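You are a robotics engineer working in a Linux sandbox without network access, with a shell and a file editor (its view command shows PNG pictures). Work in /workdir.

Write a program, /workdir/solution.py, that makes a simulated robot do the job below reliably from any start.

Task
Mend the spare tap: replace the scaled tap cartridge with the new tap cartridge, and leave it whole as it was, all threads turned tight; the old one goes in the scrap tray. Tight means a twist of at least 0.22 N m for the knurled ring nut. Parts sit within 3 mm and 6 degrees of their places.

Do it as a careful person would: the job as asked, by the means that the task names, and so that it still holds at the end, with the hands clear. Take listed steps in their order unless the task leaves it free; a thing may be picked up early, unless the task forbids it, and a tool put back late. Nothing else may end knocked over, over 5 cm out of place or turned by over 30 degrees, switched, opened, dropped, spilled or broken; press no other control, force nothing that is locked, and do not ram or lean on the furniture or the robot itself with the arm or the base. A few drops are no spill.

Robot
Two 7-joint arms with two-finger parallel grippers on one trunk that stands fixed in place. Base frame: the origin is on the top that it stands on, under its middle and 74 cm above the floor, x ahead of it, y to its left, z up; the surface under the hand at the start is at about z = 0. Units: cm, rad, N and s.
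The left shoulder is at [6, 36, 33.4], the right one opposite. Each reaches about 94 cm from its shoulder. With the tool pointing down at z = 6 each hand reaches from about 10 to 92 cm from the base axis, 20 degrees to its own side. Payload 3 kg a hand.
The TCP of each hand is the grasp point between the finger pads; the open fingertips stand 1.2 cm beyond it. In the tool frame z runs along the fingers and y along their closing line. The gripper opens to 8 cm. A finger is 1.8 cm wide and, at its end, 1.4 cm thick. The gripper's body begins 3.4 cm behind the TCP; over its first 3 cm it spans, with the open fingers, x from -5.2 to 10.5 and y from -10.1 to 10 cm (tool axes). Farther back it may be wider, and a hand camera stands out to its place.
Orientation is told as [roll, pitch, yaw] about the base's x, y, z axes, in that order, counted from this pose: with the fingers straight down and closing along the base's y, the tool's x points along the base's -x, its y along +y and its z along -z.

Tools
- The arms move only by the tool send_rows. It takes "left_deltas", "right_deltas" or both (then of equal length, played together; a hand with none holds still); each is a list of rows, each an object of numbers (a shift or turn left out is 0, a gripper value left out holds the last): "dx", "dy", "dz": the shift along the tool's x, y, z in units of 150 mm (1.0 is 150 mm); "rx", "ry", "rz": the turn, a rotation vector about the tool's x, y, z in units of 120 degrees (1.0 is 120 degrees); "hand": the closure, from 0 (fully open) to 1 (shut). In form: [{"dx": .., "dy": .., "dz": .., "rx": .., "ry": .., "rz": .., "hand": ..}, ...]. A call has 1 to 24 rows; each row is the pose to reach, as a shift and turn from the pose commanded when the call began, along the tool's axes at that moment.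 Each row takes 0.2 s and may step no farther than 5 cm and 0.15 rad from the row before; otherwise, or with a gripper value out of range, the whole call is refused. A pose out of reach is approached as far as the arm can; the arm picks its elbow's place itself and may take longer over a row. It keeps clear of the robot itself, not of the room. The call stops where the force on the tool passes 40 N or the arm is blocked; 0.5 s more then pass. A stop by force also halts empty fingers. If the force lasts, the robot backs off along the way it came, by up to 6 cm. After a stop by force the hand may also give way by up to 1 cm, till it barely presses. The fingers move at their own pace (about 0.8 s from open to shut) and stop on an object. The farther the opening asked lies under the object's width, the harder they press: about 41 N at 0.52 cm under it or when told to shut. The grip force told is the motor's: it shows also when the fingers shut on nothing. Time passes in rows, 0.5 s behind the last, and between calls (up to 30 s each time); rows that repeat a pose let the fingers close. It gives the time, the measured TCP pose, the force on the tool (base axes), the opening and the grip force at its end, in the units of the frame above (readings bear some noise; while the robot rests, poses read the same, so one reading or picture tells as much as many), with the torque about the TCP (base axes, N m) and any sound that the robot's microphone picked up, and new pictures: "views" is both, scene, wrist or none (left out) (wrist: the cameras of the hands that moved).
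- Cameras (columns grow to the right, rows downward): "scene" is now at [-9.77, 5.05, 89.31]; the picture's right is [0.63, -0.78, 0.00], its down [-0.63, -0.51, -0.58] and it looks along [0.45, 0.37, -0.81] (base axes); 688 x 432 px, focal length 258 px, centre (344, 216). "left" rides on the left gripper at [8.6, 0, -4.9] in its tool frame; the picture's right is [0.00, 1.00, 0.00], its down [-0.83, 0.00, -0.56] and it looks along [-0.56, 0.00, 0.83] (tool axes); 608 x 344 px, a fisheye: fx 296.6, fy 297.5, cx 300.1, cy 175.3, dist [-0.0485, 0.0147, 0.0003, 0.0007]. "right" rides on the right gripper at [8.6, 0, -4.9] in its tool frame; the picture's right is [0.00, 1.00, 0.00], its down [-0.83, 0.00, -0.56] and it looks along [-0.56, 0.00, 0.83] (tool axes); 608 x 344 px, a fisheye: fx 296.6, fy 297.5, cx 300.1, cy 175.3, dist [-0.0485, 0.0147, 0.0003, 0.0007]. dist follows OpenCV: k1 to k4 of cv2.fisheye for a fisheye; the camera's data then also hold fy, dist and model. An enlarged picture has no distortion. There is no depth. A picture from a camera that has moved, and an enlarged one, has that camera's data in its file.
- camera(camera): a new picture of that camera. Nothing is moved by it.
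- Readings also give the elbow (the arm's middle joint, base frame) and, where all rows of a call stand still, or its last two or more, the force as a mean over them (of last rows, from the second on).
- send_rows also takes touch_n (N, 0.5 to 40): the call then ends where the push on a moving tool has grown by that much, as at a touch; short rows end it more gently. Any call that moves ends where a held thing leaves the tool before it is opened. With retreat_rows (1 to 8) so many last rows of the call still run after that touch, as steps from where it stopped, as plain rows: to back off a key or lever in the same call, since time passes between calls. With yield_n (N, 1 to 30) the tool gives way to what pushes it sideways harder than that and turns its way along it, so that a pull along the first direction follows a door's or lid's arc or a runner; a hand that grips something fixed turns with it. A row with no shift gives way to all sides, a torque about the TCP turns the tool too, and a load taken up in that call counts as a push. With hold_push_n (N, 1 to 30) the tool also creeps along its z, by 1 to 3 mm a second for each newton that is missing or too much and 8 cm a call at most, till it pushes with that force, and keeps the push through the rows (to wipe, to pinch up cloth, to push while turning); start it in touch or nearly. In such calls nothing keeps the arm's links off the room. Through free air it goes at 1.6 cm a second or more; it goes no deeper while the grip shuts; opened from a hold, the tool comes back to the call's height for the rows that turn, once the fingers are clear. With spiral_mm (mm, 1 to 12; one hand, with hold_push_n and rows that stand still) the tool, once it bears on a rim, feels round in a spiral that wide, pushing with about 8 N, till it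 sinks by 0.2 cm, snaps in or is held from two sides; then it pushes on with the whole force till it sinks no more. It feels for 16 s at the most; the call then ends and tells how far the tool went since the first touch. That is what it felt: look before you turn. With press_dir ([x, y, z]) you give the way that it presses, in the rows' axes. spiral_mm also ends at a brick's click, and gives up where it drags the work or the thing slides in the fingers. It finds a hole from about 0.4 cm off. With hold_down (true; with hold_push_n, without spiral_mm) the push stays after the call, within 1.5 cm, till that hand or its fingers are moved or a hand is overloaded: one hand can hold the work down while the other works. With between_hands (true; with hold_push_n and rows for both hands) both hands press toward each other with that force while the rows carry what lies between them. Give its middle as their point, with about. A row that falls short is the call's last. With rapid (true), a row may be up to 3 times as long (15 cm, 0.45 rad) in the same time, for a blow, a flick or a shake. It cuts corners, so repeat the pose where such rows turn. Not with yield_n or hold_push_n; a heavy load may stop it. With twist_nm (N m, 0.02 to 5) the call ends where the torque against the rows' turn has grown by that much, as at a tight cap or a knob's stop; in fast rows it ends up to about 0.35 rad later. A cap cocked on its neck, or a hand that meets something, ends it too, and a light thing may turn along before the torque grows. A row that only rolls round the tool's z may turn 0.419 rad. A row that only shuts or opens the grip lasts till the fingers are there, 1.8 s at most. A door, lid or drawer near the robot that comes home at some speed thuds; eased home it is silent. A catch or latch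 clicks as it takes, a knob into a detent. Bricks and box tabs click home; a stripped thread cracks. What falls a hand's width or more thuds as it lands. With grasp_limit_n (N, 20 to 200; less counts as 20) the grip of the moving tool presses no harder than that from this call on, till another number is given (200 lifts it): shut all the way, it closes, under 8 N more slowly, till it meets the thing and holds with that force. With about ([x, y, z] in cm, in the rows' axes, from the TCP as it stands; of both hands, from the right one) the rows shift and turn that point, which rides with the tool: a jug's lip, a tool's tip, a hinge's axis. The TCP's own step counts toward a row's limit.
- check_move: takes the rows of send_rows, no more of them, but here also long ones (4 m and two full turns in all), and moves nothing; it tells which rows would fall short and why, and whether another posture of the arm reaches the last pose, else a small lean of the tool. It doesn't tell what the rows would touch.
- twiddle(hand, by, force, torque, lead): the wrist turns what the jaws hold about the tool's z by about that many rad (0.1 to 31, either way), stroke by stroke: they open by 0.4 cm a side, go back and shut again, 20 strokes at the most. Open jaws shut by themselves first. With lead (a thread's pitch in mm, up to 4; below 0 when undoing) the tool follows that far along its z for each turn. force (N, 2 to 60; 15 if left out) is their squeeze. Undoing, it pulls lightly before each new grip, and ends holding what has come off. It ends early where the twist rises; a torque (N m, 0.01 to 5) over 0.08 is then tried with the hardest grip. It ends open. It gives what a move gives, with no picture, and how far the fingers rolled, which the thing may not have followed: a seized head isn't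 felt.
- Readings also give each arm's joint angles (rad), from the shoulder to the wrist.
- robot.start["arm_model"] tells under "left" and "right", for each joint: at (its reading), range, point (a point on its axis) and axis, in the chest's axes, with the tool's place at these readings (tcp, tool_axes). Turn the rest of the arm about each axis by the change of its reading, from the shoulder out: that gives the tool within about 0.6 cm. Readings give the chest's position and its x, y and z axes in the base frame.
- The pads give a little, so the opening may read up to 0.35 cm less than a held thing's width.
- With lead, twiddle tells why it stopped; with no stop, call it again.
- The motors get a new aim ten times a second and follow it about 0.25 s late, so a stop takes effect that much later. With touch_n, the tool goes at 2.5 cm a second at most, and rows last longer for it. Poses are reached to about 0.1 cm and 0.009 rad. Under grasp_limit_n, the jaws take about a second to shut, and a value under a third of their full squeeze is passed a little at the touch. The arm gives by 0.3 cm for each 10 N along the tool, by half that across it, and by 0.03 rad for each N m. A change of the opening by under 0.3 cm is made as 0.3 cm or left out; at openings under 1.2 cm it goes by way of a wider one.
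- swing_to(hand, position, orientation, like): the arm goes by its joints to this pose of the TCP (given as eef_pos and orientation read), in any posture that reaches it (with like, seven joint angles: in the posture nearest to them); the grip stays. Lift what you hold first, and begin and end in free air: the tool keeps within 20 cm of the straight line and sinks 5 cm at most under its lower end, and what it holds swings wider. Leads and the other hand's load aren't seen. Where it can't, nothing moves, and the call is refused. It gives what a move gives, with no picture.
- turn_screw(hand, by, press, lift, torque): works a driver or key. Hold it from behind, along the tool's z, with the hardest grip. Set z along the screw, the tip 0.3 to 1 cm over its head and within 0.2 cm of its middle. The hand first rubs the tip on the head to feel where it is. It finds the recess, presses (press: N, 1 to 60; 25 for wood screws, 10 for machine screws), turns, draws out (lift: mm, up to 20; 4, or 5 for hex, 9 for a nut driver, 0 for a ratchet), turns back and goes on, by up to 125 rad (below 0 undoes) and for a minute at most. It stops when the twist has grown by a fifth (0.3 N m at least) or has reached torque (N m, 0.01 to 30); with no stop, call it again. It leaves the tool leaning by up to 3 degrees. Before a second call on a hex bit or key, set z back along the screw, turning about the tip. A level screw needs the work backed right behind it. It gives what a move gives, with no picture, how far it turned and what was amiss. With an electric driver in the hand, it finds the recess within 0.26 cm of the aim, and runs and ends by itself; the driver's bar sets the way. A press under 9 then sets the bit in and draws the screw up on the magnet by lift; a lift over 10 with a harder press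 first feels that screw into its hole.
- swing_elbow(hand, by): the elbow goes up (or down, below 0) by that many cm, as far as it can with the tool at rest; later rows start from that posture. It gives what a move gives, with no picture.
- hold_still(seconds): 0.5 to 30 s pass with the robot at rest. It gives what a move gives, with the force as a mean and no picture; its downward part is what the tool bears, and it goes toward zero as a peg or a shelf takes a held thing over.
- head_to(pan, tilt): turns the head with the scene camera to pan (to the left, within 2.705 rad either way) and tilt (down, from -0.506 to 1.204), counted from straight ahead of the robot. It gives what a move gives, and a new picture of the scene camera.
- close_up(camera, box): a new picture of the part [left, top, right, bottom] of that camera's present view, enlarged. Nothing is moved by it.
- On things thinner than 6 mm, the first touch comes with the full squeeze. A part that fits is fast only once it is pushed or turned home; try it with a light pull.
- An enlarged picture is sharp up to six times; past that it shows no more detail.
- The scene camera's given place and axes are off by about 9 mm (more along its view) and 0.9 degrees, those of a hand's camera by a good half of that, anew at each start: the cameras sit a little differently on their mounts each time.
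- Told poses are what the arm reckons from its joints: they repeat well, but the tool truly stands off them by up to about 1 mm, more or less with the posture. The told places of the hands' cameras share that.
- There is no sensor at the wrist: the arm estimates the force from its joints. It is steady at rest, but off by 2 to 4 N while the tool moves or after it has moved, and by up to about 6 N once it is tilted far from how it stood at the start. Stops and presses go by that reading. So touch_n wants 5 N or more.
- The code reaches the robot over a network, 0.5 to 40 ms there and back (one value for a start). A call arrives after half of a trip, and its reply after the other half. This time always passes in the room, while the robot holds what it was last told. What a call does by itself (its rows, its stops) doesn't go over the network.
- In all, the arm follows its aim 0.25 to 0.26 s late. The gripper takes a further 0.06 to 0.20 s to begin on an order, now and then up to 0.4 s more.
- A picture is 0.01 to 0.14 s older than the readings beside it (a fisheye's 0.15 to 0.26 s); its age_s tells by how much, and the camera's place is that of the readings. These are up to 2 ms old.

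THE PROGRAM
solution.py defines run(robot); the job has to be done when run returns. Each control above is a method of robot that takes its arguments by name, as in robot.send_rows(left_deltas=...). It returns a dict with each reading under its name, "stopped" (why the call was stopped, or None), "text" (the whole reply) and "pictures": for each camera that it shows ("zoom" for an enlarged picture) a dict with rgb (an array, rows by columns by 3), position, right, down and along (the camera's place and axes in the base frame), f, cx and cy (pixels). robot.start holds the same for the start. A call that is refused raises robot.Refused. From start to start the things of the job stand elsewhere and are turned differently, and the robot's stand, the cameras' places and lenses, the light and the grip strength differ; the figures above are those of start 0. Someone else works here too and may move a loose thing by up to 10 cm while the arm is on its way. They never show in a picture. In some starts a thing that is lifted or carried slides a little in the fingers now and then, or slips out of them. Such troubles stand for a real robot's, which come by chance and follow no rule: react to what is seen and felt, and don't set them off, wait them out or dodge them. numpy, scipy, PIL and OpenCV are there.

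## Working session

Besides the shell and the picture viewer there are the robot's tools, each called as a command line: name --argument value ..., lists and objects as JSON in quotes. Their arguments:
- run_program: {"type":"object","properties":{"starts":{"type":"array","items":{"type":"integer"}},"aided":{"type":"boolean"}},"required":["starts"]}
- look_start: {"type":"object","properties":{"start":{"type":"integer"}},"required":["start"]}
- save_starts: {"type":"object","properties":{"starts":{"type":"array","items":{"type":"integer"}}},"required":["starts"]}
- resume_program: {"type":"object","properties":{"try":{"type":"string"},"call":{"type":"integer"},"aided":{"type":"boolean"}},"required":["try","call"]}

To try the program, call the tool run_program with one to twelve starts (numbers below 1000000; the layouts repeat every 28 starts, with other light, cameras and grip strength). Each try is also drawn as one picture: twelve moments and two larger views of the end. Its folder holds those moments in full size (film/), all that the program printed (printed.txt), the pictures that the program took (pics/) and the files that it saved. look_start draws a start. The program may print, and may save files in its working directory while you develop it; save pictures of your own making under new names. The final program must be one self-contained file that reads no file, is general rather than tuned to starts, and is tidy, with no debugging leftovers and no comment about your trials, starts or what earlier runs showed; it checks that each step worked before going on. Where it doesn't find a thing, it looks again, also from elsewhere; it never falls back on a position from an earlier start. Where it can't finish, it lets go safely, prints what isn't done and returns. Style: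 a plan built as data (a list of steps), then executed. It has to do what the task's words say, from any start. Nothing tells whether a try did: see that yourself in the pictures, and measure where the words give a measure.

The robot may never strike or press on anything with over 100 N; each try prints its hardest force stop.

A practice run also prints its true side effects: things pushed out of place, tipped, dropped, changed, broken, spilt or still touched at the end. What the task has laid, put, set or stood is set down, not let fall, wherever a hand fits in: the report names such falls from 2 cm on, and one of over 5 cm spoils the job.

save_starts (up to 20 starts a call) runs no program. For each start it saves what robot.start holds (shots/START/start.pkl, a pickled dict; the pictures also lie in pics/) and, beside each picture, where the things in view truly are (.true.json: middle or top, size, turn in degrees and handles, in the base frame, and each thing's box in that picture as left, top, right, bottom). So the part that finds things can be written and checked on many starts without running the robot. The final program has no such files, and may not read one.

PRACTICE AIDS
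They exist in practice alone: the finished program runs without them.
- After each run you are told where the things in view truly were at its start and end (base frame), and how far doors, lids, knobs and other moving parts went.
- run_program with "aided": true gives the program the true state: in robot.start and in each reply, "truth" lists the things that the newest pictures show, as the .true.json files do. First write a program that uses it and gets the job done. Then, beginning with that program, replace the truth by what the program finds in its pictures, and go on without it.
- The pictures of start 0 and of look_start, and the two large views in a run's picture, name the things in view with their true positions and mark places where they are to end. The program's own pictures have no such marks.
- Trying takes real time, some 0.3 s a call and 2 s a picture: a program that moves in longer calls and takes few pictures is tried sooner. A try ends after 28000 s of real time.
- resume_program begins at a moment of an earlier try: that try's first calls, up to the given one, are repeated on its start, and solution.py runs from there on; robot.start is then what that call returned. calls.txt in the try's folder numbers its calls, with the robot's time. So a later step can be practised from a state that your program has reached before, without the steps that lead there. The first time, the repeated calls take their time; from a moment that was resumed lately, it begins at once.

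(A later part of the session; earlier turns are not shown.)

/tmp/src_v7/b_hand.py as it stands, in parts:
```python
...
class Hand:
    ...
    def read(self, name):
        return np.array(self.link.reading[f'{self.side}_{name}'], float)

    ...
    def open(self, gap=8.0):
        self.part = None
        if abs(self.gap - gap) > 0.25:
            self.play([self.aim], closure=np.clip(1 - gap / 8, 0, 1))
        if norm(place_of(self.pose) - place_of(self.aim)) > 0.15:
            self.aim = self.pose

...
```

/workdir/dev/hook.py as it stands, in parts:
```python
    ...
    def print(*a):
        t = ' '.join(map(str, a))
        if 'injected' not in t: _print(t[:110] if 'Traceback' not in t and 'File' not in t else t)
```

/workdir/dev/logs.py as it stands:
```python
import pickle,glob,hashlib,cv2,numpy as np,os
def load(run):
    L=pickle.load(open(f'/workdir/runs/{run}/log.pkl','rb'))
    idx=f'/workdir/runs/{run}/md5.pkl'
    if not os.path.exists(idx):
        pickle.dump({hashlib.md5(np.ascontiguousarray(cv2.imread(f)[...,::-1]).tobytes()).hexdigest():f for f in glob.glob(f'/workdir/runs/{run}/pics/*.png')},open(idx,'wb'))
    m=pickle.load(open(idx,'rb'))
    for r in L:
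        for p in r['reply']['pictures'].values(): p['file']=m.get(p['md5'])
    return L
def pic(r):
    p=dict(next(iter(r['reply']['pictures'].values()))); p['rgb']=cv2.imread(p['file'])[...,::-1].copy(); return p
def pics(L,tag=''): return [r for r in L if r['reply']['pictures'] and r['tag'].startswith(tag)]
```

run_program --starts '[64,73,76,22,24,26]' --aided true

```text
start 64: the program ran to its end; ended at 1673 s after 1155 calls; force stops 0; side effects: none; picture: runs/034_start64/film.png
truly, at the start (base frame, cm): new tap cartridge middle [23.8, 47.6, 4.2], turned -50.0 degrees; tap handle middle [35.5, 38.9, 15.0], turned -90.0 degrees; dome cover middle [35.5, 35.5, 12.3], turned -90.0 degrees; scrap tray top [32.7, 17.1, 0.4], turned 7.0 degrees; pump unit middle [52.5, 0.5, 7.6], turned -90.0 degrees; soap flask middle [43.5, -1.5, 5.6], turned -90.0 degrees; turned pump stand middle [52.5, 0.5, 5.0], turned -90.0 degrees; leaflet middle [56.8, 30.9, 13.3], turned -90.0 degrees; rail bow middle [52.4, -21.0, 7.5], turned -90.0 degrees
truly, at the end (base frame, cm): new tap cartridge middle [26.8, 28.0, 4.2], turned 90.0 degrees; tap handle middle [13.7, 12.1, 1.7], turned 42.0 degrees; knurled ring nut middle [11.4, 17.8, 1.2], turned 57.0 degrees; dome cover middle [17.5, 22.1, 1.1], turned 0.0 degrees; scaled tap cartridge middle [32.8, 17.5, 2.0], turned 106.0 degrees; scrap tray top [32.6, 17.1, 0.4], turned 7.0 degrees; pump unit middle [52.5, 0.5, 7.6], turned -90.0 degrees; soap flask middle [43.5, -1.5, 5.6], turned -90.0 degrees; brush pot middle [28.5, 7.0, 2.4], turned -90.0 degrees; scrap tray middle [32.6, 17.1, 1.1], turned 7.0 degrees; pump collar middle [35.0, -3.0, 1.0], turned -90.0 degrees; turned pump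 stand middle [52.5, 0.5, 5.0], turned -90.0 degrees; pump head middle [27.0, -3.8, 1.1], turned -90.0 degrees; leaflet middle [56.8, 30.9, 13.3], turned -90.0 degrees; rail bow middle [52.4, -21.0, 7.5], turned -90.0 degrees; caddy base middle [40.6, -19.5, 2.7], turned -90.0 degrees
INJ tilt new ca 114 -> [14.5, 0.0, 4.2] t0
DRAG new ca 144 [14.5, 0.0, 4.2] t0 -> [15.2, 5.1, 1.6] t90 [np.float64(7.5)]
new: the new cartridge left the fingers
new: the new cartridge left the fingers
INJ tilt handle 391 -> [9.3, 13.2, 1.6] t90
DRAG handle 416 [9.3, 13.2, 1.6] t90 -> [9.3, 7.2, 1.6] t90 [np.float64(6.0)]
handle: the handle has been moved
handle: the handle has been moved
handle: the left hand was held up: stopped in row 6 (left hand): the force on the tool changed by as much as w
handle: the left hand was held up: stopped in row 6 (left hand): the force on the tool changed by as much as w
DRAG handle 549 [16.4, 12.5, 1.6] t90 -> [16.4, 12.5, 1.6] t90 []
handle: the right hand was held up: stopped in row 5 (right hand): the force on the tool changed by as much as
handle: the handle has been moved
INJ drop dome c 729 -> [17.5, 20.4, 1.1] t0
DRAG dome c 754 [17.5, 20.4, 1.1] t0 -> [19.9, 19.1, 1.1] t0 [np.float64(3.0)]
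INJ tilt ring n 859 -> [13.6, 7.0, 1.2] t180
DRAG ring n 886 [13.6, 7.0, 1.2] t180 -> [13.6, 7.0, 1.2] t180 []
ring n: the ring nut left the fingers
ring n: the ring nut has been moved
ring n: the ring nut has been moved
ring n: the ring nut has been moved
INJ tilt scaled 1017 -> [14.2, 5.1, 1.6] t90
DRAG scaled 1042 [14.2, 5.1, 1.6] t90 -> [14.2, 3.6, 1.6] t90 [np.float64(1.5)]
The tap is mended.
real 2179

start 73: the program ran to its end; ended at 2176 s after 1478 calls; force stops 0; side effects: caddy head tipped; caddy head was pushed out of place; picture: runs/034_start73/film.png
truly, at the start (base frame, cm): new tap cartridge middle [40.4, 59.6, 4.2], turned -153.0 degrees; tap handle middle [35.5, 38.9, 15.0], turned -90.0 degrees; dome cover middle [35.5, 35.5, 12.3], turned -90.0 degrees; scrap tray top [29.4, 21.1, 0.4], turned -31.0 degrees; pump unit middle [52.5, 0.5, 7.6], turned -90.0 degrees; soap flask middle [43.5, -1.5, 5.6], turned -90.0 degrees; turned pump stand middle [52.5, 0.5, 5.0], turned -90.0 degrees; rail bow middle [52.4, -21.0, 7.5], turned -90.0 degrees; pump collar middle [35.0, -3.0, 1.0], turned -90.0 degrees; leaflet middle [67.9, -19.5, 13.3], turned -90.0 degrees; filter housing middle [39.1, 79.0, 6.9], turned -90.0 degrees; brush pot middle [28.5, 7.0, 2.4], turned -90.0 degrees; caddy base middle [40.6, -19.5, 2.7], turned -90.0 degrees; filter housing middle [30.3, 79.0, 6.9], turned -90.0 degrees; long drilled block middle [52.5, -21.0, 1.7], turned -90.0 degrees; pump head middle [27.0, -3.8, 1.1], turned -90.0 degrees
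truly, at the end (base frame, cm): new tap cartridge middle [14.3, 15.2, 4.2], turned -55.0 degrees; tap handle middle [13.7, 4.2, 1.7], turned 33.0 degrees; knurled ring nut middle [16.0, 23.5, 1.2], turned 167.0 degrees; dome cover middle [24.9, 35.5, 1.1], turned 0.0 degrees; scaled tap cartridge middle [15.3, 5.6, 3.9], turned 134.0 degrees; scrap tray top [29.4, 21.1, 0.4], turned -31.0 degrees; brush pot middle [28.5, 7.0, 2.4], turned -90.0 degrees; pump head middle [27.3, -6.7, 1.1], turned -19.0 degrees; knob brush middle [2.0, -9.7, 4.0], turned -94.0 degrees; scrap tray middle [29.4, 21.1, 1.1], turned -31.0 degrees; pump collar middle [35.0, -3.0, 1.0], turned -90.0 degrees; soap flask middle [43.5, -1.5, 5.6], turned -90.0 degrees; pump unit middle [52.5, 0.5, 7.6], turned -90.0 degrees; caddy base middle [40.6, -19.5, 2.7], turned -90.0 degrees; turned pump stand middle [52.5, 0.5, 5.0], turned -90.0 degrees; filter housing middle [30.3, 79.0, 6.9], turned -90.0 degrees
handle 500 [24.5, -6.3, 1.2] t175 -> [24.1, -7.8, 1.2] t175 [np.float64(6.0)]
handle: the right hand was held up: stopped in row 7 (right hand): the force on the tool changed by as much as
handle: the handle left the fingers
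handle: the right hand was held up: stopped in row 6 (right hand): the force on the tool changed by as much as
handle: the handle did not come to rest
handle: the right hand was held up: stopped in row 4 (right hand): the force on the tool changed by as much as
handle: the right hand was held up: stopped in row 4 (right hand): the force on the tool changed by as much as
handle: the right hand was held up: stopped in row 4 (right hand): the force on the tool changed by as much as
handle: the right hand was held up: stopped in row 4 (right hand): the force on the tool changed by as much as
handle: the right hand was held up: stopped in row 4 (right hand): the force on the tool changed by as much as
FAILED handle it went wrong too often 855
INJ tilt dome c 892 -> [25.0, 34.1, 1.1] t0
DRAG dome c 917 [25.0, 34.1, 1.1] t0 -> [22.2, 29.3, 1.1] t0 [np.float64(6.0)]
INJ tilt ring n 1025 -> [17.9, 23.9, 1.2] t0
DRAG ring n 1044 [17.9, 23.9, 1.2] t0 -> [19.1, 23.4, 1.2] t0 [np.float64(1.5)]
DRAG ring n 1070 [19.1, 23.4, 1.2] t0 -> [19.1, 23.4, 1.2] t0 []
INJ tilt scaled 1174 -> [39.6, 16.7, 1.6] t90
DRAG scaled 1199 [39.6, 16.7, 1.6] t90 -> [39.5, 12.2, 1.6] t90 [np.float64(4.5)]
DRAG scaled 1227 [39.5, 12.2, 1.6] t90 -> [37.1, 10.8, 1.6] t90 [np.float64(3.0)]
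scaled: the tray does not stay in one place
scaled: the right hand was held up: stopped in row 3 (right hand): the force on the tool changed by as much as
scaled: the right hand was held up: stopped in row 4 (right hand): the force on the tool changed by as much as
scaled: the right hand was held up: stopped in row 4 (right hand): the force on the tool changed by as much as
scaled: the right hand was held up: stopped in row 3 (right hand): the force on the tool changed by as much as
scaled: the right hand was held up: stopped in row 3 (right hand): the force on the tool changed by as much as
scaled: the right hand was held up: stopped in row 4 (right hand): the force on the tool changed by as much as
scaled: the right hand was held up: stopped in row 4 (right hand): the force on the tool changed by as much as
scaled: the right hand was held up: stopped in row 3 (right hand): the force on the tool changed by as much as
FAILED scaled it went wrong too often 1469
The tap is mended.
real 2808

start 76: the program ran to its end; ended at 1034 s after 700 calls; force stops 0; side effects: none; picture: runs/034_start76/film.png
truly, at the start (base frame, cm): new tap cartridge middle [23.5, 38.5, 4.2], turned -17.0 degrees; tap handle middle [35.5, 28.9, 15.0], turned -90.0 degrees; dome cover middle [35.5, 25.5, 12.3], turned -90.0 degrees; scrap tray top [23.8, 14.9, 0.4], turned 14.0 degrees; pump unit middle [52.5, -9.5, 7.6], turned -90.0 degrees; leaflet middle [56.9, 27.9, 13.3], turned -94.0 degrees; filter housing middle [39.1, 69.0, 6.9], turned -90.0 degrees; filter housing middle [30.3, 69.0, 6.9], turned -90.0 degrees; turned pump stand middle [52.5, -9.5, 5.0], turned -90.0 degrees; soap flask middle [43.5, -11.5, 5.6], turned -90.0 degrees; filter housing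 middle [21.5, 69.0, 6.9], turned -90.0 degrees
truly, at the end (base frame, cm): new tap cartridge middle [35.5, 8.9, 4.2], turned -30.0 degrees; tap handle middle [28.0, 31.7, 1.7], turned -150.0 degrees; knurled ring nut middle [17.4, 24.0, 1.2], turned 88.0 degrees; dome cover middle [13.0, 6.1, 1.1], turned -156.0 degrees; scaled tap cartridge middle [24.0, 14.5, 4.6], turned -90.0 degrees; scrap tray top [24.0, 14.4, 0.4], turned 16.0 degrees; scrap tray middle [24.0, 14.4, 1.1], turned 16.0 degrees; brush pot middle [28.5, -3.0, 2.4], turned -90.0 degrees; pump head middle [27.0, -13.8, 1.1], turned -90.0 degrees; pump collar middle [35.0, -13.0, 1.0], turned -90.0 degrees; soap flask middle [43.5, -11.5, 5.6], turned -90.0 degrees; leaflet middle [56.9, 27.9, 13.3], turned -94.0 degrees; pump unit middle [52.5, -9.5, 7.6], turned -90.0 degrees; turned pump stand middle [52.5, -9.5, 5.0], turned -90.0 degrees; filter housing middle [30.3, 69.0, 6.9], turned -90.0 degrees; filter housing middle [21.5, 69.0, 6.9], turned -90.0 degrees
INJ tilt new ca 84 -> [36.0, 15.1, 1.8] t90
DRAG new ca 110 [36.0, 15.1, 1.8] t90 -> [35.9, 7.6, 1.7] t90 [np.float64(7.5)]
INJ drop handle 207 -> [28.2, 25.6, 1.7] t30
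DRAG handle 232 [28.2, 25.6, 1.7] t30 -> [27.7, 26.5, 2.0] t9 [np.float64(6.0)]
DRAG handle 261 [27.7, 26.5, 2.0] t9 -> [22.3, 26.5, 1.7] t0 [np.float64(6.0)]
INJ drop dome c 330 -> [9.7, 7.4, 1.1] t180
DRAG dome c 354 [9.7, 7.4, 1.1] t180 -> [9.7, 7.4, 1.1] t180 []
INJ drop ring n 527 -> [18.4, 20.1, 1.2] t0
DRAG ring n 552 [18.4, 20.1, 1.2] t0 -> [21.3, 21.9, 1.2] t0 [np.float64(4.5)]
INJ drop scaled 622 -> [24.0, 14.2, 4.6] t0
DRAG scaled 646 [24.0, 14.2, 4.6] t0 -> [24.3, 14.0, 4.6] t0 [np.float64(1.5)]
The tap is mended.
real 1419

start 22: the program ran to its end; ended at 1799 s after 1065 calls; force stops 2, the hardest at 51 N; side effects: tap worn was dropped, not set down; picture: runs/034_start22/film.png
truly, at the start (base frame, cm): new tap cartridge middle [26.0, 41.9, 4.2], turned 21.0 degrees; tap handle middle [30.5, 33.9, 15.0], turned -90.0 degrees; dome cover middle [30.5, 30.5, 12.3], turned -90.0 degrees; scrap tray top [31.8, 13.7, 0.4], turned -14.0 degrees; pump unit middle [47.5, -4.5, 7.6], turned -90.0 degrees; turned pump stand middle [47.5, -4.5, 5.0], turned -90.0 degrees; leaflet middle [54.8, 22.2, 13.3], turned -91.0 degrees; leaflet middle [62.9, -24.5, 13.3], turned -90.0 degrees; rail bow middle [47.4, -26.0, 7.5], turned -90.0 degrees; soap flask middle [38.5, -6.5, 5.6], turned -90.0 degrees; filter housing middle [34.1, 74.0, 6.9], turned -90.0 degrees; filter housing middle [25.3, 74.0, 6.9], turned -90.0 degrees
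truly, at the end (base frame, cm): new tap cartridge middle [21.5, 20.0, 4.2], turned -150.0 degrees; tap handle middle [9.2, 14.0, 1.7], turned 0.0 degrees; knurled ring nut middle [11.0, 20.0, 1.2], turned 84.0 degrees; dome cover middle [34.4, -1.4, 1.1], turned 169.0 degrees; scaled tap cartridge middle [13.0, 27.8, 1.6], turned -4.0 degrees; scrap tray top [31.8, 13.7, 0.4], turned -14.0 degrees; pump unit middle [47.5, -4.5, 7.6], turned -90.0 degrees; rail bow middle [47.4, -26.0, 7.5], turned -90.0 degrees; turned pump stand middle [47.5, -4.5, 5.0], turned -90.0 degrees; leaflet middle [62.9, -24.5, 13.3], turned -90.0 degrees; soap flask middle [38.5, -6.5, 5.6], turned -90.0 degrees; filter housing middle [34.1, 74.0, 6.9], turned -90.0 degrees; filter housing middle [25.3, 74.0, 6.9], turned -90.0 degrees; long drilled block middle [47.5, -26.0, 1.7], turned -90.0 degrees; filter housing middle [16.5, 74.0, 6.9], turned -90.0 degrees; caddy base middle [35.6, -24.5, 2.7], turned -90.0 degrees
me c 758 [34.4, -1.4, 1.1] t180 -> [34.4, -1.4, 1.1] t180 []
dome c: no hand can get at the dome cover
DRAG dome c 766 [34.4, -1.4, 1.1] t180 -> [34.4, -1.4, 1.1] t180 []
DRAG dome c 771 [34.4, -1.4, 1.1] t180 -> [34.4, -1.4, 1.1] t180 []
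dome c: no hand can get at the dome cover
DRAG dome c 780 [34.4, -1.4, 1.1] t180 -> [34.4, -1.4, 1.1] t180 []
DRAG dome c 785 [34.4, -1.4, 1.1] t180 -> [34.4, -1.4, 1.1] t180 []
dome c: no hand can get at the dome cover
FAILED dome c it went wrong too often 785
INJ tilt ring n 846 -> [12.4, 21.3, 1.2] t0
DRAG ring n 866 [12.4, 21.3, 1.2] t0 -> [6.2, 17.9, 1.2] t0 [np.float64(7.5)]
ring n: the ring nut did not come to rest
INJ tilt scaled 993 -> [21.6, 33.5, 4.2] t0
DRAG scaled 1014 [21.6, 33.5, 4.2] t0 -> [13.0, 27.8, 1.6] t90 [np.float64(6.0)]
DRAG scaled 1035 [13.0, 27.8, 1.6] t90 -> [13.0, 27.8, 1.6] t90 []
DRAG scaled 1037 [13.0, 27.8, 1.6] t90 -> [13.0, 27.8, 1.6] t90 []
scaled: no hand can get at the scaled cartridge
DRAG scaled 1039 [13.0, 27.8, 1.6] t90 -> [13.0, 27.8, 1.6] t90 []
DRAG scaled 1043 [13.0, 27.8, 1.6] t90 -> [13.0, 27.8, 1.6] t90 []
scaled: no hand can get at the scaled cartridge
DRAG scaled 1045 [13.0, 27.8, 1.6] t90 -> [13.0, 27.8, 1.6] t90 []
DRAG scaled 1047 [13.0, 27.8, 1.6] t90 -> [13.0, 27.8, 1.6] t90 []
scaled: no hand can get at the scaled cartridge
DRAG scaled 1049 [13.0, 27.8, 1.6] t90 -> [13.0, 27.8, 1.6] t90 []
DRAG scaled 1051 [13.0, 27.8, 1.6] t90 -> [13.0, 27.8, 1.6] t90 []
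scaled: no hand can get at the scaled cartridge
DRAG scaled 1053 [13.0, 27.8, 1.6] t90 -> [13.0, 27.8, 1.6] t90 []
DRAG scaled 1053 [13.0, 27.8, 1.6] t90 -> [13.0, 27.8, 1.6] t90 []
scaled: no hand can get at the scaled cartridge
DRAG scaled 1055 [13.0, 27.8, 1.6] t90 -> [13.0, 27.8, 1.6] t90 []
DRAG scaled 1055 [13.0, 27.8, 1.6] t90 -> [13.0, 27.8, 1.6] t90 []
scaled: no hand can get at the scaled cartridge
DRAG scaled 1057 [13.0, 27.8, 1.6] t90 -> [13.0, 27.8, 1.6] t90 []
DRAG scaled 1059 [13.0, 27.8, 1.6] t90 -> [13.0, 27.8, 1.6] t90 []
scaled: no hand can get at the scaled cartridge
DRAG scaled 1061 [13.0, 27.8, 1.6] t90 -> [13.0, 27.8, 1.6] t90 []
DRAG scaled 1061 [13.0, 27.8, 1.6] t90 -> [13.0, 27.8, 1.6] t90 []
scaled: no hand can get at the scaled cartridge
DRAG scaled 1063 [13.0, 27.8, 1.6] t90 -> [13.0, 27.8, 1.6] t90 []
DRAG scaled 1063 [13.0, 27.8, 1.6] t90 -> [13.0, 27.8, 1.6] t90 []
scaled: no hand can get at the scaled cartridge
FAILED scaled it went wrong too often 1063
The tap is mended.
real 2415

start 24: the program ran to its end; ended at 3147 s after 2438 calls; force stops 0; side effects: tap worn is still touched; tap worn was dropped, not set down; picture: runs/034_start24/film.png
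truly, at the start (base frame, cm): new tap cartridge middle [29.4, 43.0, 4.2], turned -71.0 degrees; tap handle middle [35.5, 33.9, 15.0], turned -90.0 degrees; dome cover middle [35.5, 30.5, 12.3], turned -90.0 degrees; scrap tray top [27.6, 17.8, 0.4], turned -28.0 degrees; pump unit middle [52.5, -4.5, 7.6], turned -90.0 degrees; turned pump stand middle [52.5, -4.5, 5.0], turned -90.0 degrees; filter housing middle [39.1, 74.0, 6.9], turned -90.0 degrees; soap flask middle [43.5, -6.5, 5.6], turned -90.0 degrees; leaflet middle [54.2, 39.7, 13.3], turned -100.0 degrees; filter housing middle [30.3, 74.0, 6.9], turned -90.0 degrees; filter housing middle [21.5, 74.0, 6.9], turned -90.0 degrees; rail bow middle [52.4, -26.0, 7.5], turned -90.0 degrees; pump collar middle [35.0, -8.0, 1.0], turned -90.0 degrees; brush pot middle [28.5, 2.0, 2.4], turned -90.0 degrees
truly, at the end (base frame, cm): new tap cartridge middle [16.1, 10.8, 4.2], turned 150.0 degrees; tap handle middle [40.3, 12.6, 1.7], turned -179.0 degrees; knurled ring nut middle [15.9, 18.5, 1.2], turned -124.0 degrees; dome cover middle [25.0, 31.9, 1.1], turned 99.0 degrees; scaled tap cartridge middle [15.3, 27.3, 1.8], turned 177.0 degrees; scrap tray top [28.5, 18.0, 0.4], turned -12.0 degrees; pump unit middle [52.5, -4.5, 7.6], turned -90.0 degrees; rail bow middle [52.4, -26.0, 7.5], turned -90.0 degrees; soap flask middle [43.5, -6.5, 5.6], turned -90.0 degrees; turned pump stand middle [52.5, -4.5, 5.0], turned -90.0 degrees; leaflet middle [67.9, -24.5, 13.3], turned -90.0 degrees; filter housing middle [30.3, 74.0, 6.9], turned -90.0 degrees; filter housing middle [21.5, 74.0, 6.9], turned -90.0 degrees; filter housing middle [39.1, 74.0, 6.9], turned -90.0 degrees; long drilled block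 middle [52.5, -26.0, 1.7], turned -90.0 degrees; caddy base middle [40.6, -24.5, 2.7], turned -90.0 degrees
ing n 907 [12.4, 21.7, 1.9] t90 -> [12.3, 21.3, 1.9] t90 [np.float64(1.5)]
DRAG ring n 932 [12.3, 21.3, 1.9] t90 -> [12.5, 22.1, 1.9] t90 [np.float64(4.5)]
DRAG ring n 960 [12.5, 22.1, 1.9] t90 -> [12.1, 20.4, 1.9] t90 [np.float64(4.5)]
ring n: the right hand was held up: out of reach
ring n: the right hand was held up: out of reach
ring n: the ring nut has been moved
INJ tilt scaled 1415 -> [15.8, 19.6, 2.5] t79
DRAG scaled 1439 [15.8, 19.6, 2.5] t79 -> [15.9, 20.3, 1.7] t90 [np.float64(1.5)]
DRAG scaled 1463 [15.9, 20.3, 1.7] t90 -> [15.9, 21.5, 1.7] t90 [np.float64(1.5)]
DRAG scaled 1489 [15.9, 21.5, 1.7] t90 -> [16.0, 22.4, 1.7] t90 [np.float64(1.5)]
scaled: no hand can get at the scaled cartridge
DRAG scaled 1523 [16.0, 22.4, 1.7] t90 -> [16.0, 22.4, 1.7] t90 [np.float64(1.5)]
DRAG scaled 1546 [16.0, 22.4, 1.7] t90 -> [15.9, 22.6, 1.7] t90 [np.float64(3.0)]
scaled: no hand can get at the scaled cartridge
DRAG scaled 1637 [15.9, 22.6, 1.7] t90 -> [16.4, 23.5, 1.7] t90 [np.float64(1.5)]
DRAG scaled 1662 [16.4, 23.5, 1.7] t90 -> [15.7, 24.0, 1.7] t90 [np.float64(1.5)]
scaled: the right hand was held up: stopped in row 4 (right hand): the arm was blocked (forearm on something o
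DRAG scaled 1767 [15.7, 24.0, 1.7] t90 -> [16.0, 24.9, 1.8] t90 [np.float64(1.5)]
DRAG scaled 1789 [16.0, 24.9, 1.8] t90 -> [15.9, 25.8, 1.7] t90 [np.float64(1.5)]
scaled: no hand can get at the scaled cartridge
DRAG scaled 1876 [15.9, 25.8, 1.7] t90 -> [14.3, 26.4, 1.7] t90 [np.float64(1.5)]
DRAG scaled 1919 [14.3, 26.4, 1.7] t90 -> [14.3, 26.5, 1.7] t90 [np.float64(4.5)]
scaled: no hand can get at the scaled cartridge
DRAG scaled 1998 [14.3, 26.5, 1.7] t90 -> [14.3, 26.5, 1.7] t90 []
DRAG scaled 2022 [14.3, 26.5, 1.7] t90 -> [14.2, 26.7, 1.7] t90 [np.float64(4.5)]
scaled: no hand can get at the scaled cartridge
DRAG scaled 2083 [14.2, 26.7, 1.7] t90 -> [14.4, 27.1, 1.8] t90 [np.float64(7.5)]
DRAG scaled 2126 [14.4, 27.1, 1.8] t90 -> [14.7, 27.6, 1.8] t90 [np.float64(4.5)]
scaled: no hand can get at the scaled cartridge
DRAG scaled 2195 [14.7, 27.6, 1.8] t90 -> [14.8, 27.6, 1.8] t90 []
DRAG scaled 2258 [14.8, 27.6, 1.8] t90 -> [14.9, 27.6, 1.8] t90 [np.float64(4.5)]
scaled: no hand can get at the scaled cartridge
DRAG scaled 2279 [15.0, 27.5, 1.8] t90 -> [15.1, 27.5, 1.8] t90 [np.float64(7.5)]
DRAG scaled 2357 [15.1, 27.5, 1.8] t90 -> [15.1, 27.4, 1.8] t90 [np.float64(3.0)]
scaled: the right hand finds no way
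FAILED scaled it went wrong too often 2436
The tap is mended.
real 4481

start 26: the program ran to its end; ended at 3997 s after 3110 calls; force stops 0; side effects: none; picture: runs/034_start26/film.png
truly, at the start (base frame, cm): new tap cartridge middle [23.3, 32.3, 4.2], turned -142.0 degrees; tap handle middle [35.5, 33.9, 15.0], turned -90.0 degrees; dome cover middle [35.5, 30.5, 12.3], turned -90.0 degrees; scrap tray top [25.0, 15.1, 0.4], turned -32.0 degrees; pump unit middle [52.5, -4.5, 7.6], turned -90.0 degrees; leaflet middle [55.8, 28.1, 13.3], turned -73.0 degrees; soap flask middle [43.5, -6.5, 5.6], turned -90.0 degrees; turned pump stand middle [52.5, -4.5, 5.0], turned -90.0 degrees
truly, at the end (base frame, cm): new tap cartridge middle [38.5, 16.7, 4.2], turned -30.0 degrees; tap handle middle [13.2, 4.8, 1.7], turned 30.0 degrees; knurled ring nut middle [16.0, 21.7, 1.2], turned 91.0 degrees; dome cover middle [20.9, 68.7, 2.4], turned -99.0 degrees; scaled tap cartridge middle [25.1, 15.4, 2.0], turned -119.0 degrees; scrap tray top [26.0, 15.4, 0.4], turned -28.0 degrees; scrap tray middle [26.0, 15.4, 1.1], turned -28.0 degrees; brush pot middle [28.5, 2.0, 2.4], turned -90.0 degrees; pump head middle [27.0, -8.8, 1.1], turned -90.0 degrees; soap flask middle [43.5, -6.5, 5.6], turned -90.0 degrees; pump collar middle [35.0, -8.0, 1.0], turned -90.0 degrees; pump unit middle [52.5, -4.5, 7.6], turned -90.0 degrees; leaflet middle [55.8, 28.1, 13.3], turned -73.0 degrees; turned pump stand middle [52.5, -4.5, 5.0], turned -90.0 degrees; filter housing middle [30.3, 74.0, 6.9], turned -90.0 degrees; filter housing middle [21.5, 74.2, 6.9], turned -90.0 degrees
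INJ tilt new ca 89 -> [37.7, 19.4, 1.6] t90
DRAG new ca 113 [37.7, 19.4, 1.6] t90 -> [39.6, 20.0, 1.7] t90 [np.float64(3.0)]
INJ drop handle 266 -> [23.5, 8.3, 1.2] t175
DRAG handle 291 [23.5, 8.3, 1.2] t175 -> [16.0, 8.2, 1.2] t175 [np.float64(7.5)]
INJ drop dome c 450 -> [20.9, 68.7, 2.4] t90
DRAG dome c 517 [20.9, 68.7, 2.4] t90 -> [20.9, 68.7, 2.4] t90 []
DRAG dome c 628 [20.9, 68.7, 2.4] t90 -> [20.9, 68.7, 2.4] t90 []
DRAG dome c 760 [20.9, 68.7, 2.4] t90 -> [20.9, 68.7, 2.4] t90 []
dome c: no hand can get at the dome cover
dome c: the dome cover does not stay in one place
dome c: the right hand was held up: out of reach
dome c: the right hand finds no way
dome c: the dome cover does not stay in one place
DRAG dome c 1692 [20.9, 68.7, 2.4] t90 -> [20.9, 68.7, 2.4] t90 []
DRAG dome c 1881 [20.9, 68.7, 2.4] t90 -> [20.9, 68.7, 2.4] t90 []
dome c: no hand can get at the dome cover
DRAG dome c 1927 [20.9, 68.7, 2.4] t90 -> [20.9, 68.7, 2.4] t90 []
DRAG dome c 2096 [20.9, 68.7, 2.4] t90 -> [20.9, 68.7, 2.4] t90 []
dome c: no hand can get at the dome cover
dome c: the dome cover has been moved
dome c: the dome cover does not stay in one place
FAILED dome c it went wrong too often 2423
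INJ tilt ring n 2480 -> [10.9, 22.2, 1.2] t180
DRAG ring n 2500 [10.9, 22.2, 1.2] t180 -> [11.0, 21.4, 1.2] t180 [np.float64(7.5)]
INJ tilt scaled 2617 -> [27.7, 25.2, 1.8] t90
DRAG scaled 2642 [27.7, 25.2, 1.8] t90 -> [25.7, 29.0, 1.8] t90 [np.float64(4.5)]
scaled: the scaled cartridge is not in the tray
scaled: the scaled cartridge is not in the tray
scaled: the tray does not stay in one place
scaled: the right hand was held up: stopped in row 4 (right hand): the arm was blocked (upper arm on something
The tap is mended.
real 5054
```

```bash
cd /workdir; cat dev/seq.py dev/bad.py | head -60; python dev/bad.py 034_start73 | cut -c1-260 | head -40
```

```text
"""Picks and put-downs of a run, with the true poses."""
exec(open('/workdir/dev/env.py').read())
from slide import truth
run=sys.argv[1]; lo,hi=(int(sys.argv[2]),int(sys.argv[3])) if len(sys.argv)>2 else (0,9999)
L=load(run); ev=evs(run)
def tr(n,name):
    for r in L[n::-1]:
        t=truth(r,name)
        if t: return f"{t['centre']} y{t['yaw']:.0f} t{t['tilt']}"
for e in sorted(ev,key=lambda e:e['n']):
    k=e['name'].split(':')
    if not lo<=e['n']<=hi: continue
    if k[0]=='pick' and e['n']-e['n0']>6:
        h=e['state']['hands'][k[1]]
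        print(e['n'],'pick',k[1],k[2][:6],tr(e['n']-3,k[2]),'hand tilt',round(tilt_of(h['pose']),2),'gap',h['gap'],(e['err'] or '')[:60])
    if k[0]=='set_down':
        h=L[e['n0']]['state']['hands'][k[1]]; r=[r for r in L[e['n0']:e['n']] if r['tag'].endswith('set_down:'+k[1])]
        print(e['n'],'  down',k[1],'tilt',round(tilt_of(h['pose']),2),'held',tr(e['n0'],h['part']),'->',tr(e['n']-1,h['part']),(e['err'] or '')[:60])
"""Calls that were stopped or fell short, with their context."""
exec(open('/workdir/dev/env.py').read())
for run in sys.argv[1:]:
    L=load(run); ev=evs(run); ends={e['n'] for e in ev if e['err']}
    for i,r in enumerate(L):
        rep=r['reply']
        if r['name'] in('send_rows','swing_to') and r['n'] in ends and (rep.get('stopped') or 'out of reach' in rep['text']):
            s='left' if 'left_deltas' in r['args'] or r['args'].get('hand')=='left' else 'right'
            print(run[4:],r['n'],'/'.join(t.split(':')[0] for t in r['tag'].split('/')),s,'tcp',np.round(rep[s+'_eef_pos']).tolist(),'rpy',np.round(rep[s+'_orientation'],1).tolist(),'elb',np.round(rep[s+'_elbow']).tolist(),'q',np.round(rep[s+'_joint angles'],1).tolist(),'F',np.round(rep[s+'_contact_force']).tolist(),'|',(rep.get('stopped') or rep['text'][rep['text'].find('out of reach')-40:][:150])[25:110])
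start73 400 take_off/hold/set_aside/travel right tcp [13.0, 13.0, 6.0] rpy [0.4, 0.2, -2.8] elb [18.0, -15.0, 56.0] q [0.8, 0.6, 0.7, 2.1, -0.8, 1.0, -1.4] F [-0.0, -0.0, -0.0] | 71]
right hand out of reach, approached as far as the arm can: row 6 (row 6: the arm 
start73 535 take_off/hold/take/pick/grip right tcp [21.0, -5.0, 3.0] rpy [-0.1, 0.8, 1.6] elb [21.0, -18.0, 56.0] q [0.7, 0.6, 0.5, 2.3, -0.6, 1.2, 0.2] F [-0.0, -1.0, -1.0] | and): the force on the tool changed by as much as was asked; the commanded pose now 
start73 654 take_off/set_aside/travel right tcp [16.0, 6.0, 12.0] rpy [0.0, 0.0, -2.1] elb [12.0, -26.0, 64.0] q [0.5, 0.1, 0.8, 2.6, -0.2, 0.4, -2.7] F [0.0, -1.0, -0.0] | and): the held thing left the tool; the commanded pose is now the measured one
start73 700 take_off/hold/take/pick/grip right tcp [15.0, 6.0, 3.0] rpy [-0.0, -0.0, 2.4] elb [16.0, -19.0, 59.0] q [0.9, 0.4, 0.4, 2.6, -0.6, 0.2, -0.6] F [-2.0, -1.0, 1.0] | and): the force on the tool changed by as much as was asked; the commanded pose now 
start73 800 take_off/set_aside/set_down right tcp [16.0, 5.0, 2.0] rpy [0.0, -0.3, -2.3] elb [19.0, -19.0, 58.0] q [0.7, 0.5, 0.5, 2.4, -0.3, 0.5, -2.5] F [0.0, -1.0, 0.0] | and): the force on the tool changed by as much as was asked; the commanded pose now l
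start73 811 take_off/hold/set_aside/set_down right tcp [15.0, 3.0, 2.0] rpy [-0.0, -0.2, -2.3] elb [18.0, -20.0, 60.0] q [0.7, 0.4, 0.5, 2.6, -0.4, 0.3, -2.4] F [-0.0, -1.0, 2.0] | and): the force on the tool changed by as much as was asked; the commanded pose
start73 822 take_off/hold/set_aside/set_down right tcp [14.0, 2.0, 2.0] rpy [-0.0, 0.1, -2.3] elb [13.0, -18.0, 60.0] q [1.2, 0.4, 0.0, 2.7, -0.9, 0.0, -1.8] F [-1.0, -2.0, 2.0] | and): the force on the tool changed by as much as was asked; the commanded pose 
start73 833 take_off/hold/set_aside/set_down right tcp [38.0, 7.0, 2.0] rpy [-0.0, -0.0, 2.9] elb [23.0, -19.0, 56.0] q [0.8, 0.6, 0.1, 2.2, -0.2, 0.4, -1.8] F [-1.0, -1.0, 1.0] | and): the force on the tool changed by as much as was asked; the commanded pose 
start73 844 take_off/hold/set_aside/set_down right tcp [38.0, 7.0, 2.0] rpy [-0.0, -0.0, 2.9] elb [23.0, -19.0, 56.0] q [0.7, 0.6, 0.2, 2.2, -0.2, 0.4, -1.8] F [0.0, 0.0, 2.0] | and): the force on the tool changed by as much as was asked; the commanded pose no
start73 855 take_off/hold/set_aside/set_down right tcp [38.0, 7.0, 2.0] rpy [-0.0, -0.0, 2.9] elb [23.0, -19.0, 56.0] q [0.7, 0.6, 0.2, 2.2, -0.3, 0.4, -1.8] F [1.0, -2.0, 1.0] | and): the force on the tool changed by as much as was asked; the commanded pose n
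start73 1352 scrap/hold/set_aside/set_down right tcp [15.0, 5.0, 5.0] rpy [0.0, -0.0, 2.6] elb [11.0, -19.0, 61.0] q [1.2, 0.3, 0.1, 2.6, -0.1, 0.2, -1.2] F [-0.0, -1.0, 1.0] | and): the force on the tool changed by as much as was asked; the commanded pose now
start73 1363 scrap/hold/set_aside/set_down right tcp [17.0, 5.0, 4.0] rpy [-0.0, -0.0, 1.1] elb [10.0, -19.0, 61.0] q [1.4, 0.3, -0.1, 2.6, 0.1, 0.2, 0.2] F [0.0, -2.0, 2.0] | and): the force on the tool changed by as much as was asked; the commanded pose now 
start73 1374 scrap/hold/set_aside/set_down right tcp [17.0, 5.0, 4.0] rpy [0.0, -0.0, 1.0] elb [10.0, -19.0, 61.0] q [1.4, 0.3, -0.0, 2.6, 0.1, 0.2, 0.2] F [-2.0, -1.0, 1.0] | and): the force on the tool changed by as much as was asked; the commanded pose now 
start73 1385 scrap/hold/set_aside/set_down right tcp [16.0, 6.0, 5.0] rpy [0.0, -0.0, 1.0] elb [10.0, -19.0, 61.0] q [1.4, 0.3, -0.0, 2.6, 0.0, 0.2, 0.3] F [-0.0, -1.0, 2.0] | and): the force on the tool changed by as much as was asked; the commanded pose now 
start73 1396 scrap/hold/set_aside/set_down right tcp [14.0, 6.0, 5.0] rpy [0.0, -0.0, 1.6] elb [10.0, -19.0, 61.0] q [1.3, 0.3, 0.1, 2.6, -0.1, 0.2, -0.1] F [-1.0, -1.0, 2.0] | and): the force on the tool changed by as much as was asked; the commanded pose now
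start73 1407 scrap/hold/set_aside/set_down right tcp [17.0, 5.0, 4.0] rpy [-0.0, -0.0, 1.0] elb [11.0, -19.0, 61.0] q [1.3, 0.3, 0.0, 2.6, -0.0, 0.2, 0.3] F [1.0, -1.0, 2.0] | and): the force on the tool changed by as much as was asked; the commanded pose now 
start73 1418 scrap/hold/set_aside/set_down right tcp [17.0, 5.0, 4.0] rpy [0.0, -0.0, 1.0] elb [11.0, -19.0, 61.0] q [1.3, 0.3, 0.0, 2.6, -0.0, 0.2, 0.3] F [1.0, -0.0, 1.0] | and): the force on the tool changed by as much as was asked; the commanded pose now l
start73 1469 scrap/hold/set_aside/set_down right tcp [18.0, 6.0, 4.0] rpy [-0.0, -0.0, 2.5] elb [10.0, -18.0, 60.0] q [1.3, 0.3, -0.0, 2.6, 0.1, 0.2, -1.3] F [-1.0, -2.0, -0.0] | and): the force on the tool changed by as much as was asked; the commanded pose n
```

```bash
cd /workdir && head -c 1500 runs/034_start73/printed.txt; python dev/seq.py 034_start73 380 860 | cut -c1-200 | head -50
```

```text
INJ tilt new ca 92 -> [40.8, 7.4, 1.6] t90
DRAG new ca 124 [40.8, 7.4, 1.6] t90 -> [38.6, 11.3, 1.6] t90 [np.float64(4.5)]
new: the new cartridge has been moved
new: the new cartridge has been moved
new: the fingers missed the new cartridge
new: the new cartridge has been moved
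new: the right hand was held up: out of reach
INJ drop handle 475 -> [24.5, -6.3, 1.2] t175
DRAG handle 500 [24.5, -6.3, 1.2] t175 -> [24.1, -7.8, 1.2] t175 [np.float64(6.0)]
handle: the right hand was held up: stopped in row 7 (right hand): the force on the tool changed by as much as
handle: the handle left the fingers
handle: the right hand was held up: stopped in row 6 (right hand): the force on the tool changed by as much as
handle: the handle did not come to rest
handle: the right hand was held up: stopped in row 4 (right hand): the force on the tool changed by as much as
handle: the right hand was held up: stopped in row 4 (right hand): the force on the tool changed by as much as
handle: the right hand was held up: stopped in row 4 (right hand): the force on the tool changed by as much as
handle: the right hand was held up: stopped in row 4 (right hand): the force on the tool changed by as much as
handle: the right hand was held up: stopped in row 4 (right hand): the force on the tool changed by as much as
FAILED handle it went wrong too often 855
INJ tilt dome c 892 -> [25.0, 34.1, 1.1] t0
DRAG dome c 917 [25.0, 34.1, 1.1] t0 -> [22.2, 29.3, 1.1] t0 [np.float64(6.0)]
INJ tilt ring n 1025 -> [17.392 pick right new ca [13.6, 13.0, 1.6] y-103 t90 hand tilt 0.5 gap 2.28 
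419   down right tilt 0.74 held [14.6, 10.9, 8.4] y23 t17 -> [14.6, 13.0, 4.2] y21 t0 
440 pick right new ca [14.6, 13.0, 4.2] y21 t0 hand tilt 0.0 gap 0.85 
453   down right tilt 0.0 held [14.4, 14.3, 8.3] y-60 t0 -> [14.5, 14.4, 4.2] y-61 t0 
466 pick right handle [35.5, 38.9, 15.0] y-90 t3 hand tilt 0.0 gap 4.15 
535 pick right handle [24.1, -7.8, 1.2] y139 t175 hand tilt 0.8 gap 5.78 Setback("the right hand was held up: stopped in row 7 (right
551 pick right handle [24.1, -7.8, 1.2] y139 t175 hand tilt 0.7 gap 4.11 
587   down right tilt 0.92 held [14.9, 3.1, 9.2] y143 t92 -> [16.4, 8.0, 1.7] y95 t0 
621 pick right handle [16.4, 8.0, 1.7] y95 t0 hand tilt 0.11 gap 1.75 
634   down right tilt 0.1 held [14.3, 2.8, 5.6] y60 t5 -> [14.4, 2.9, 1.7] y60 t0 
649 pick right handle [14.4, 2.9, 1.7] y60 t0 hand tilt 0.0 gap 4.17 
700 pick right handle [13.6, 3.1, 1.7] y59 t0 hand tilt 0.0 gap 5.56 Setback("the right hand was held up: stopped in row 6 (right
720 pick right handle [13.7, 4.2, 1.7] y53 t0 hand tilt 0.6 gap 4.15 
748   down right tilt 0.79 held [20.1, 5.7, 7.0] y-117 t80 -> [18.9, 7.7, 1.7] y-157 t0 
762 pick right handle [18.9, 7.7, 1.7] y-157 t0 hand tilt 0.0 gap 4.13 
775   down right tilt 0.01 held [16.2, 26.8, 5.7] y-91 t0 -> [16.0, 26.9, 1.7] y-90 t0 
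790 pick right handle [16.0, 26.9, 1.7] y-90 t0 hand tilt 0.0 gap 4.11 
800   down right tilt 0.01 held [13.7, 4.0, 3.0] y30 t44 -> [13.2, 3.5, 1.1] y34 t23 Setback('the handle did not come to rest')
811   down right tilt 0.15 held [12.3, 1.1, 3.9] y34 t29 -> [12.2, 1.0, 1.1] y34 t23 Setback("the right hand was held up: stopped in row 4 (right
822   down right tilt 0.14 held [11.8, 0.5, 4.3] y35 t23 -> [11.8, 0.6, 1.1] y35 t22 Setback("the right hand was held up: stopped in row 4 (right
833   down right tilt 0.0 held [35.3, 8.3, 4.4] y-25 t17 -> [35.4, 8.2, 1.3] y-25 t16 Setback("the right hand was held up: stopped in row 4 (right
844   down right tilt 0.0 held [35.3, 8.3, 4.4] y-25 t17 -> [35.4, 8.3, 1.3] y-25 t16 Setback("the right hand was held up: stopped in row 4 (right
855   down right tilt 0.0 held [35.3, 8.3, 4.5] y-25 t16 -> [35.4, 8.3, 1.3] y-25 t15 Setback("the right hand was held up: stopped in row 4 (right
```

```bash
cd /workdir && cat dev/env.py dev/why.py; python dev/bad.py 034_start22 | cut -c1-300 | head; grep -n "force stop\|passes 40\|passed" runs/034_start22/calls.txt | head -5 | cut -c1-300
```

```text
import sys, pickle, numpy as np, cv2
sys.path.insert(0,'/workdir/dev')
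from logs import *; from mont import mont
_src=''.join(open(f'/workdir/src/{f}.py').read() for f in 'a_base c_view d_room e_parts b_hand f_find g_job'.split())
exec(compile(_src,'solution','exec'))
np.set_printoptions(precision=2,suppress=True,linewidth=200)
PARTS={p.name:p for p in (HANDLE,DOME,NUT,NEW,OLD)}
def evs(run): return pickle.load(open(f'/workdir/runs/{run}/ev.pkl','rb'))
def view_of(r,state=None,load=True):
    st=(state or r['state'])['hands'][r['args']['camera']]; own=r['state']['hands'][r['args']['camera']] if r['state'] else st
    sc=[(finger_shape(own['gap']),own['pose'])]
    if own['part'] and load: sc.append((PARTS[own['part']].shape,own['pose']@own['load']))
    return View(pic(r),st['mount'],sc,st['cast'])
def room_of(st):
    class H: shoulder=None
    hs=[H(),H()]; hs[0].shoulder=np.array([6,-36.]); hs[1].shoulder=np.array([6,36.])
    room=Room(hs); room.tap=st['tap']; room.tray=st['tray']; room.loose={PARTS[n]:f for n,f in st['loose'].items()}; room.mounted=[PARTS[n] for n in st['mounted']]
    return room
def draw(view,items,crop=None,gain=None,up=1):
    gain=gain or max(1,min(3,110/max(view.rgb.mean(),1)))
    im=np.clip(view.rgb[...,::-1]*float(gain),0,255).astype(np.uint8).copy()
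    if up>1: im=cv2.resize(im,None,fx=up,fy=up,interpolation=cv2.INTER_CUBIC)
    allp=[]
    for (shape,frame),col in zip(items,[(0,255,0),(255,0,255),(0,255,255),(255,255,0)]*5):
        px=(view.project(carry(frame,shape.outline(view,frame)[0]))+0.5)*up-0.5; allp.append(px)
        for u,v in px: cv2.circle(im,(int(round(u*16)),int(round(v*16))),14,col,-1,cv2.LINE_AA,4)
    if crop and allp and len(np.concatenate(allp)):
        px=np.concatenate(allp); c=(px.min(0)+px.max(0))/2; h=(px.max(0)-px.min(0)).max()/2*1.15+10
        im=cv2.getRectSubPix(im,(int(2*h),int(2*h)),tuple(map(float,c))); im=cv2.resize(im,(crop,crop),interpolation=cv2.INTER_AREA)
    return cv2.rotate(im,cv2.ROTATE_180)
def sheet(path,ims,S=320,labels=None):
    out=[]
    for i,im in enumerate(ims):
        k=S/max(im.shape[:2]); im=cv2.resize(im,None,fx=k,fy=k,interpolation=cv2.INTER_AREA); c=np.zeros((S,S,3),np.uint8); c[:im.shape[0],:im.shape[1]]=im[:S,:S]
        if labels: cv2.putText(c,labels[i],(3,13),0,0.42,(0,255,255),1)
        out.append(c)
    W=max(1,min(len(out),1300//S))
    while len(out)%W: out.append(out[0]*0)
    cv2.imwrite(path,np.vstack([np.hstack(out[i:i+W]) for i in range(0,len(out),W)]))
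class Fake:
    class Refused(Exception): pass
    def __init__(self,start): self.start=start
    def check_move(self,**k): return dict(text='every row is in reach')
def job_at(run,n):
    L=load(run); layout=int(run.split('start')[1])%28
    job=Job(Fake(pickle.load(open(f'/workdir/shots/{layout}/start.pkl','rb'))))
    k=n-1
    while 'left_eef_pos' not in L[k]['reply']: k-=1
    job.link.reading=L[k]['reply']; st=L[min(n,len(L)-1)]['state']; room=job.room
    room.tap=st['tap']; room.tray=st['tray']; room.loose={PARTS[n]:f for n,f in st['loose'].items()}; room.mounted=[PARTS[n] for n in st['mounted']]
    R=pickle.load(open(f'/workdir/runs/{run}/room.pkl','rb')); room.bare=R['bare']; room.plan=Plan(place_of(room.tap),36,0.5)
    if R['pts'] is not None: room.clutter=[Heap(R['pts'],0.5)]
    for h in job.hands:
        s=st['hands'][h.side]; h.aim=h.pose; h.mount=s['mount']; h.part=s['part'] and PARTS[s['part']]; h.load=s['load']; h.width=s['gap']
    return job
exec(open('/workdir/dev/env.py').read())
import collections
for a in sys.argv[1:]:
    run=a.split(':')[0]; ev=evs(run); L=load(run)
    e=next(e for e in ev if e['name'].startswith('hold') and e['err'] and 'no hand' in e['err']) if ':' not in a else None
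    n=e['n'] if e else int(a.split(':')[1]); job=job_at(run,n); room=job.room
    part=PARTS[e['name'].split(':')[-1] if e else a.split(':')[2]]; frame=room.places()[part]
    print(run,n,part.name,place_of(frame),'yaw',round(np.degrees(yaw_of(frame))),'tilt',round(tilt_of(frame),2),{p.name:place_of(f).round(0).tolist() for p,f in room.loose.items() if p is not part})
    obstacles=room.fixtures if part in room.mounted else room.obstacles(part)
    for hand in job.hands:
        for use in USES:
            c=collections.Counter(); best=-9
            for g in job.grasps(hand,part,frame[2,:3],use):
                goal=frame@g.frame; pts=hand_points(g.grip.width+1.6)
                if carry(goal,pts)[:,2].min()<0.2+room.ground(place_of(goal)): c['table']+=1
                elif not hand.suits(goal): c['suits']+=1
                else:
                    d=[min(clearance([o],carry(backed(goal,by),pts)) for by in (0,2,4)) for o in obstacles]; best=max(best,min(d))
                    c['ok' if min(d)>0.2 else f'o{np.argmin(d)}']+=1
            if c: print('  ',hand.side,use,dict(c),round(best,2))
    if e: print('  checks:',[r['reply']['text'][:150] for r in L[e['n0']:e['n']] if r['name']=='check_move' and 'every row' not in r['reply']['text']][:2], sum(r['name']=='check_move' for r in L[e['n0']:e['n']]))
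start22 675 take_off/hold/set_aside/set_down right tcp [33.0, 3.0, 6.0] rpy [0.0, -0.7, -1.6] elb [34.0, -25.0, 47.0] q [0.1, 1.0, 1.0, 1.9, -1.0, 1.6, -3.0] F [0.0, -1.0, 3.0] | and): the held thing left the tool; the commanded pose is now the measured one
start22 911 take_off/set_aside/set_down right tcp [13.0, 21.0, 2.0] rpy [0.0, 0.0, 2.3] elb [15.0, -12.0, 53.0] q [1.1, 0.7, 0.3, 2.1, -0.4, 0.5, -0.6] F [1.0, 0.0, -0.0] | 49]
right hand out of reach, approached as far as the arm can: row 3 (row 3: the arm 
```

```bash
cd /workdir && sed -i 's/obstacles=room.fixtures if/obstacles=room.robot+room.clutter if/; s/min(clearance(\[o\],carry(backed(goal,by),pts)) for by in (0,2,4))/clearance([o],swept(goal,pts))/' dev/why.py && python dev/why.py "034_start24:1488:scaled cartridge" "034_start22:1036:scaled cartridge" "034_start22:757:dome cover" | cut -c1-250
python - <<'E'
exec(open('/workdir/dev/env.py').read())
L=load('034_start22')
for r in L:
    s=r['reply'].get('stopped') or ''
    if s and 'as much as was asked' not in s: print(r['n'],r['tag'],s[:160], np.round(r['reply']['right_eef_pos']),np.round(r['reply']['right_orientation'],1),np.round(r['reply']['left_eef_pos']))
E
```

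```text
034_start24 1488 scaled cartridge [16.44 25.74  1.81] yaw -16 tilt 1.58 {'new cartridge': [16.0, 11.0, -0.0], 'handle': [37.0, 12.0, -0.0], 'dome cover': [25.0, 32.0, 0.0], 'ring nut': [13.0, 18.0, -0.0]}
   right 1 {'table': 132, 'suits': 17} -9
   right 2 {'table': 718, 'suits': 35, 'o17': 12, 'o15': 39, 'o6': 37, 'o7': 28} -0.2
   right 3 {'table': 26} -9
   left 1 {'table': 132, 'o17': 5, 'o15': 8, 'suits': 4} -0.19
   left 2 {'table': 718, 'o17': 4, 'suits': 147} -0.24
   left 3 {'table': 26} -9
034_start22 1036 scaled cartridge [13.34 32.04  1.57] yaw -16 tilt 1.59 {'new cartridge': [22.0, 20.0, 0.0], 'handle': [13.0, 14.0, 0.0], 'dome cover': [34.0, -1.0, 2.0], 'ring nut': [11.0, 20.0, 0.0]}
   right 1 {'table': 137, 'suits': 6} -9
   right 2 {'table': 801, 'suits': 16, 'o6': 6, 'o7': 52} -1.0
   right 3 {'table': 26} -9
   left 1 {'table': 137, 'suits': 5, 'o11': 1} -0.04
   left 2 {'table': 801, 'suits': 74} -9
   left 3 {'table': 26} -9
034_start22 757 dome cover [34.5  -1.51  2.23] yaw -138 tilt 3.11 {'new cartridge': [22.0, 20.0, 0.0], 'handle': [13.0, 14.0, 0.0]}
   right 2 {'table': 499, 'suits': 5, 'o10': 11, 'o17': 1} -0.04
   right 3 {'table': 959, 'suits': 173, 'o16': 4, 'o10': 172} 0.14
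   left 2 {'table': 499, 'o10': 5, 'suits': 12} -0.14
   left 3 {'table': 959, 'suits': 153, 'o10': 196} -0.01
99 take_off:new cartridge/hold:right:new cartridge/take:new cartridge/drag_free:new cartridge stopped in row 16 (left hand): the force on the tool passed its limit at 51 N (the readings are from after the stop); the commanded pose is now the measured one [ 50. -10.  42.] [ 0.  -0.   0.4] [27. 44.  8.]
212 take_off:new cartridge/hold:right:new cartridge/take:new cartridge/drag_free:new cartridge stopped in row 16 (left hand): the force on the tool passed its limit at 40 N (the readings are from after the stop); the commanded pose is now the measured one [ 50. -10.  42.] [0.  0.  0.4] [27. 44.  8.]
675 take_off:dome cover/hold:right:dome cover/set_aside:right:right/set_down:right stopped in row 4 (right hand): the held thing left the tool; the commanded pose is now the measured one [33.  3.  6.] [ 0.  -0.7 -1.6] [30. 66. 50.]
```

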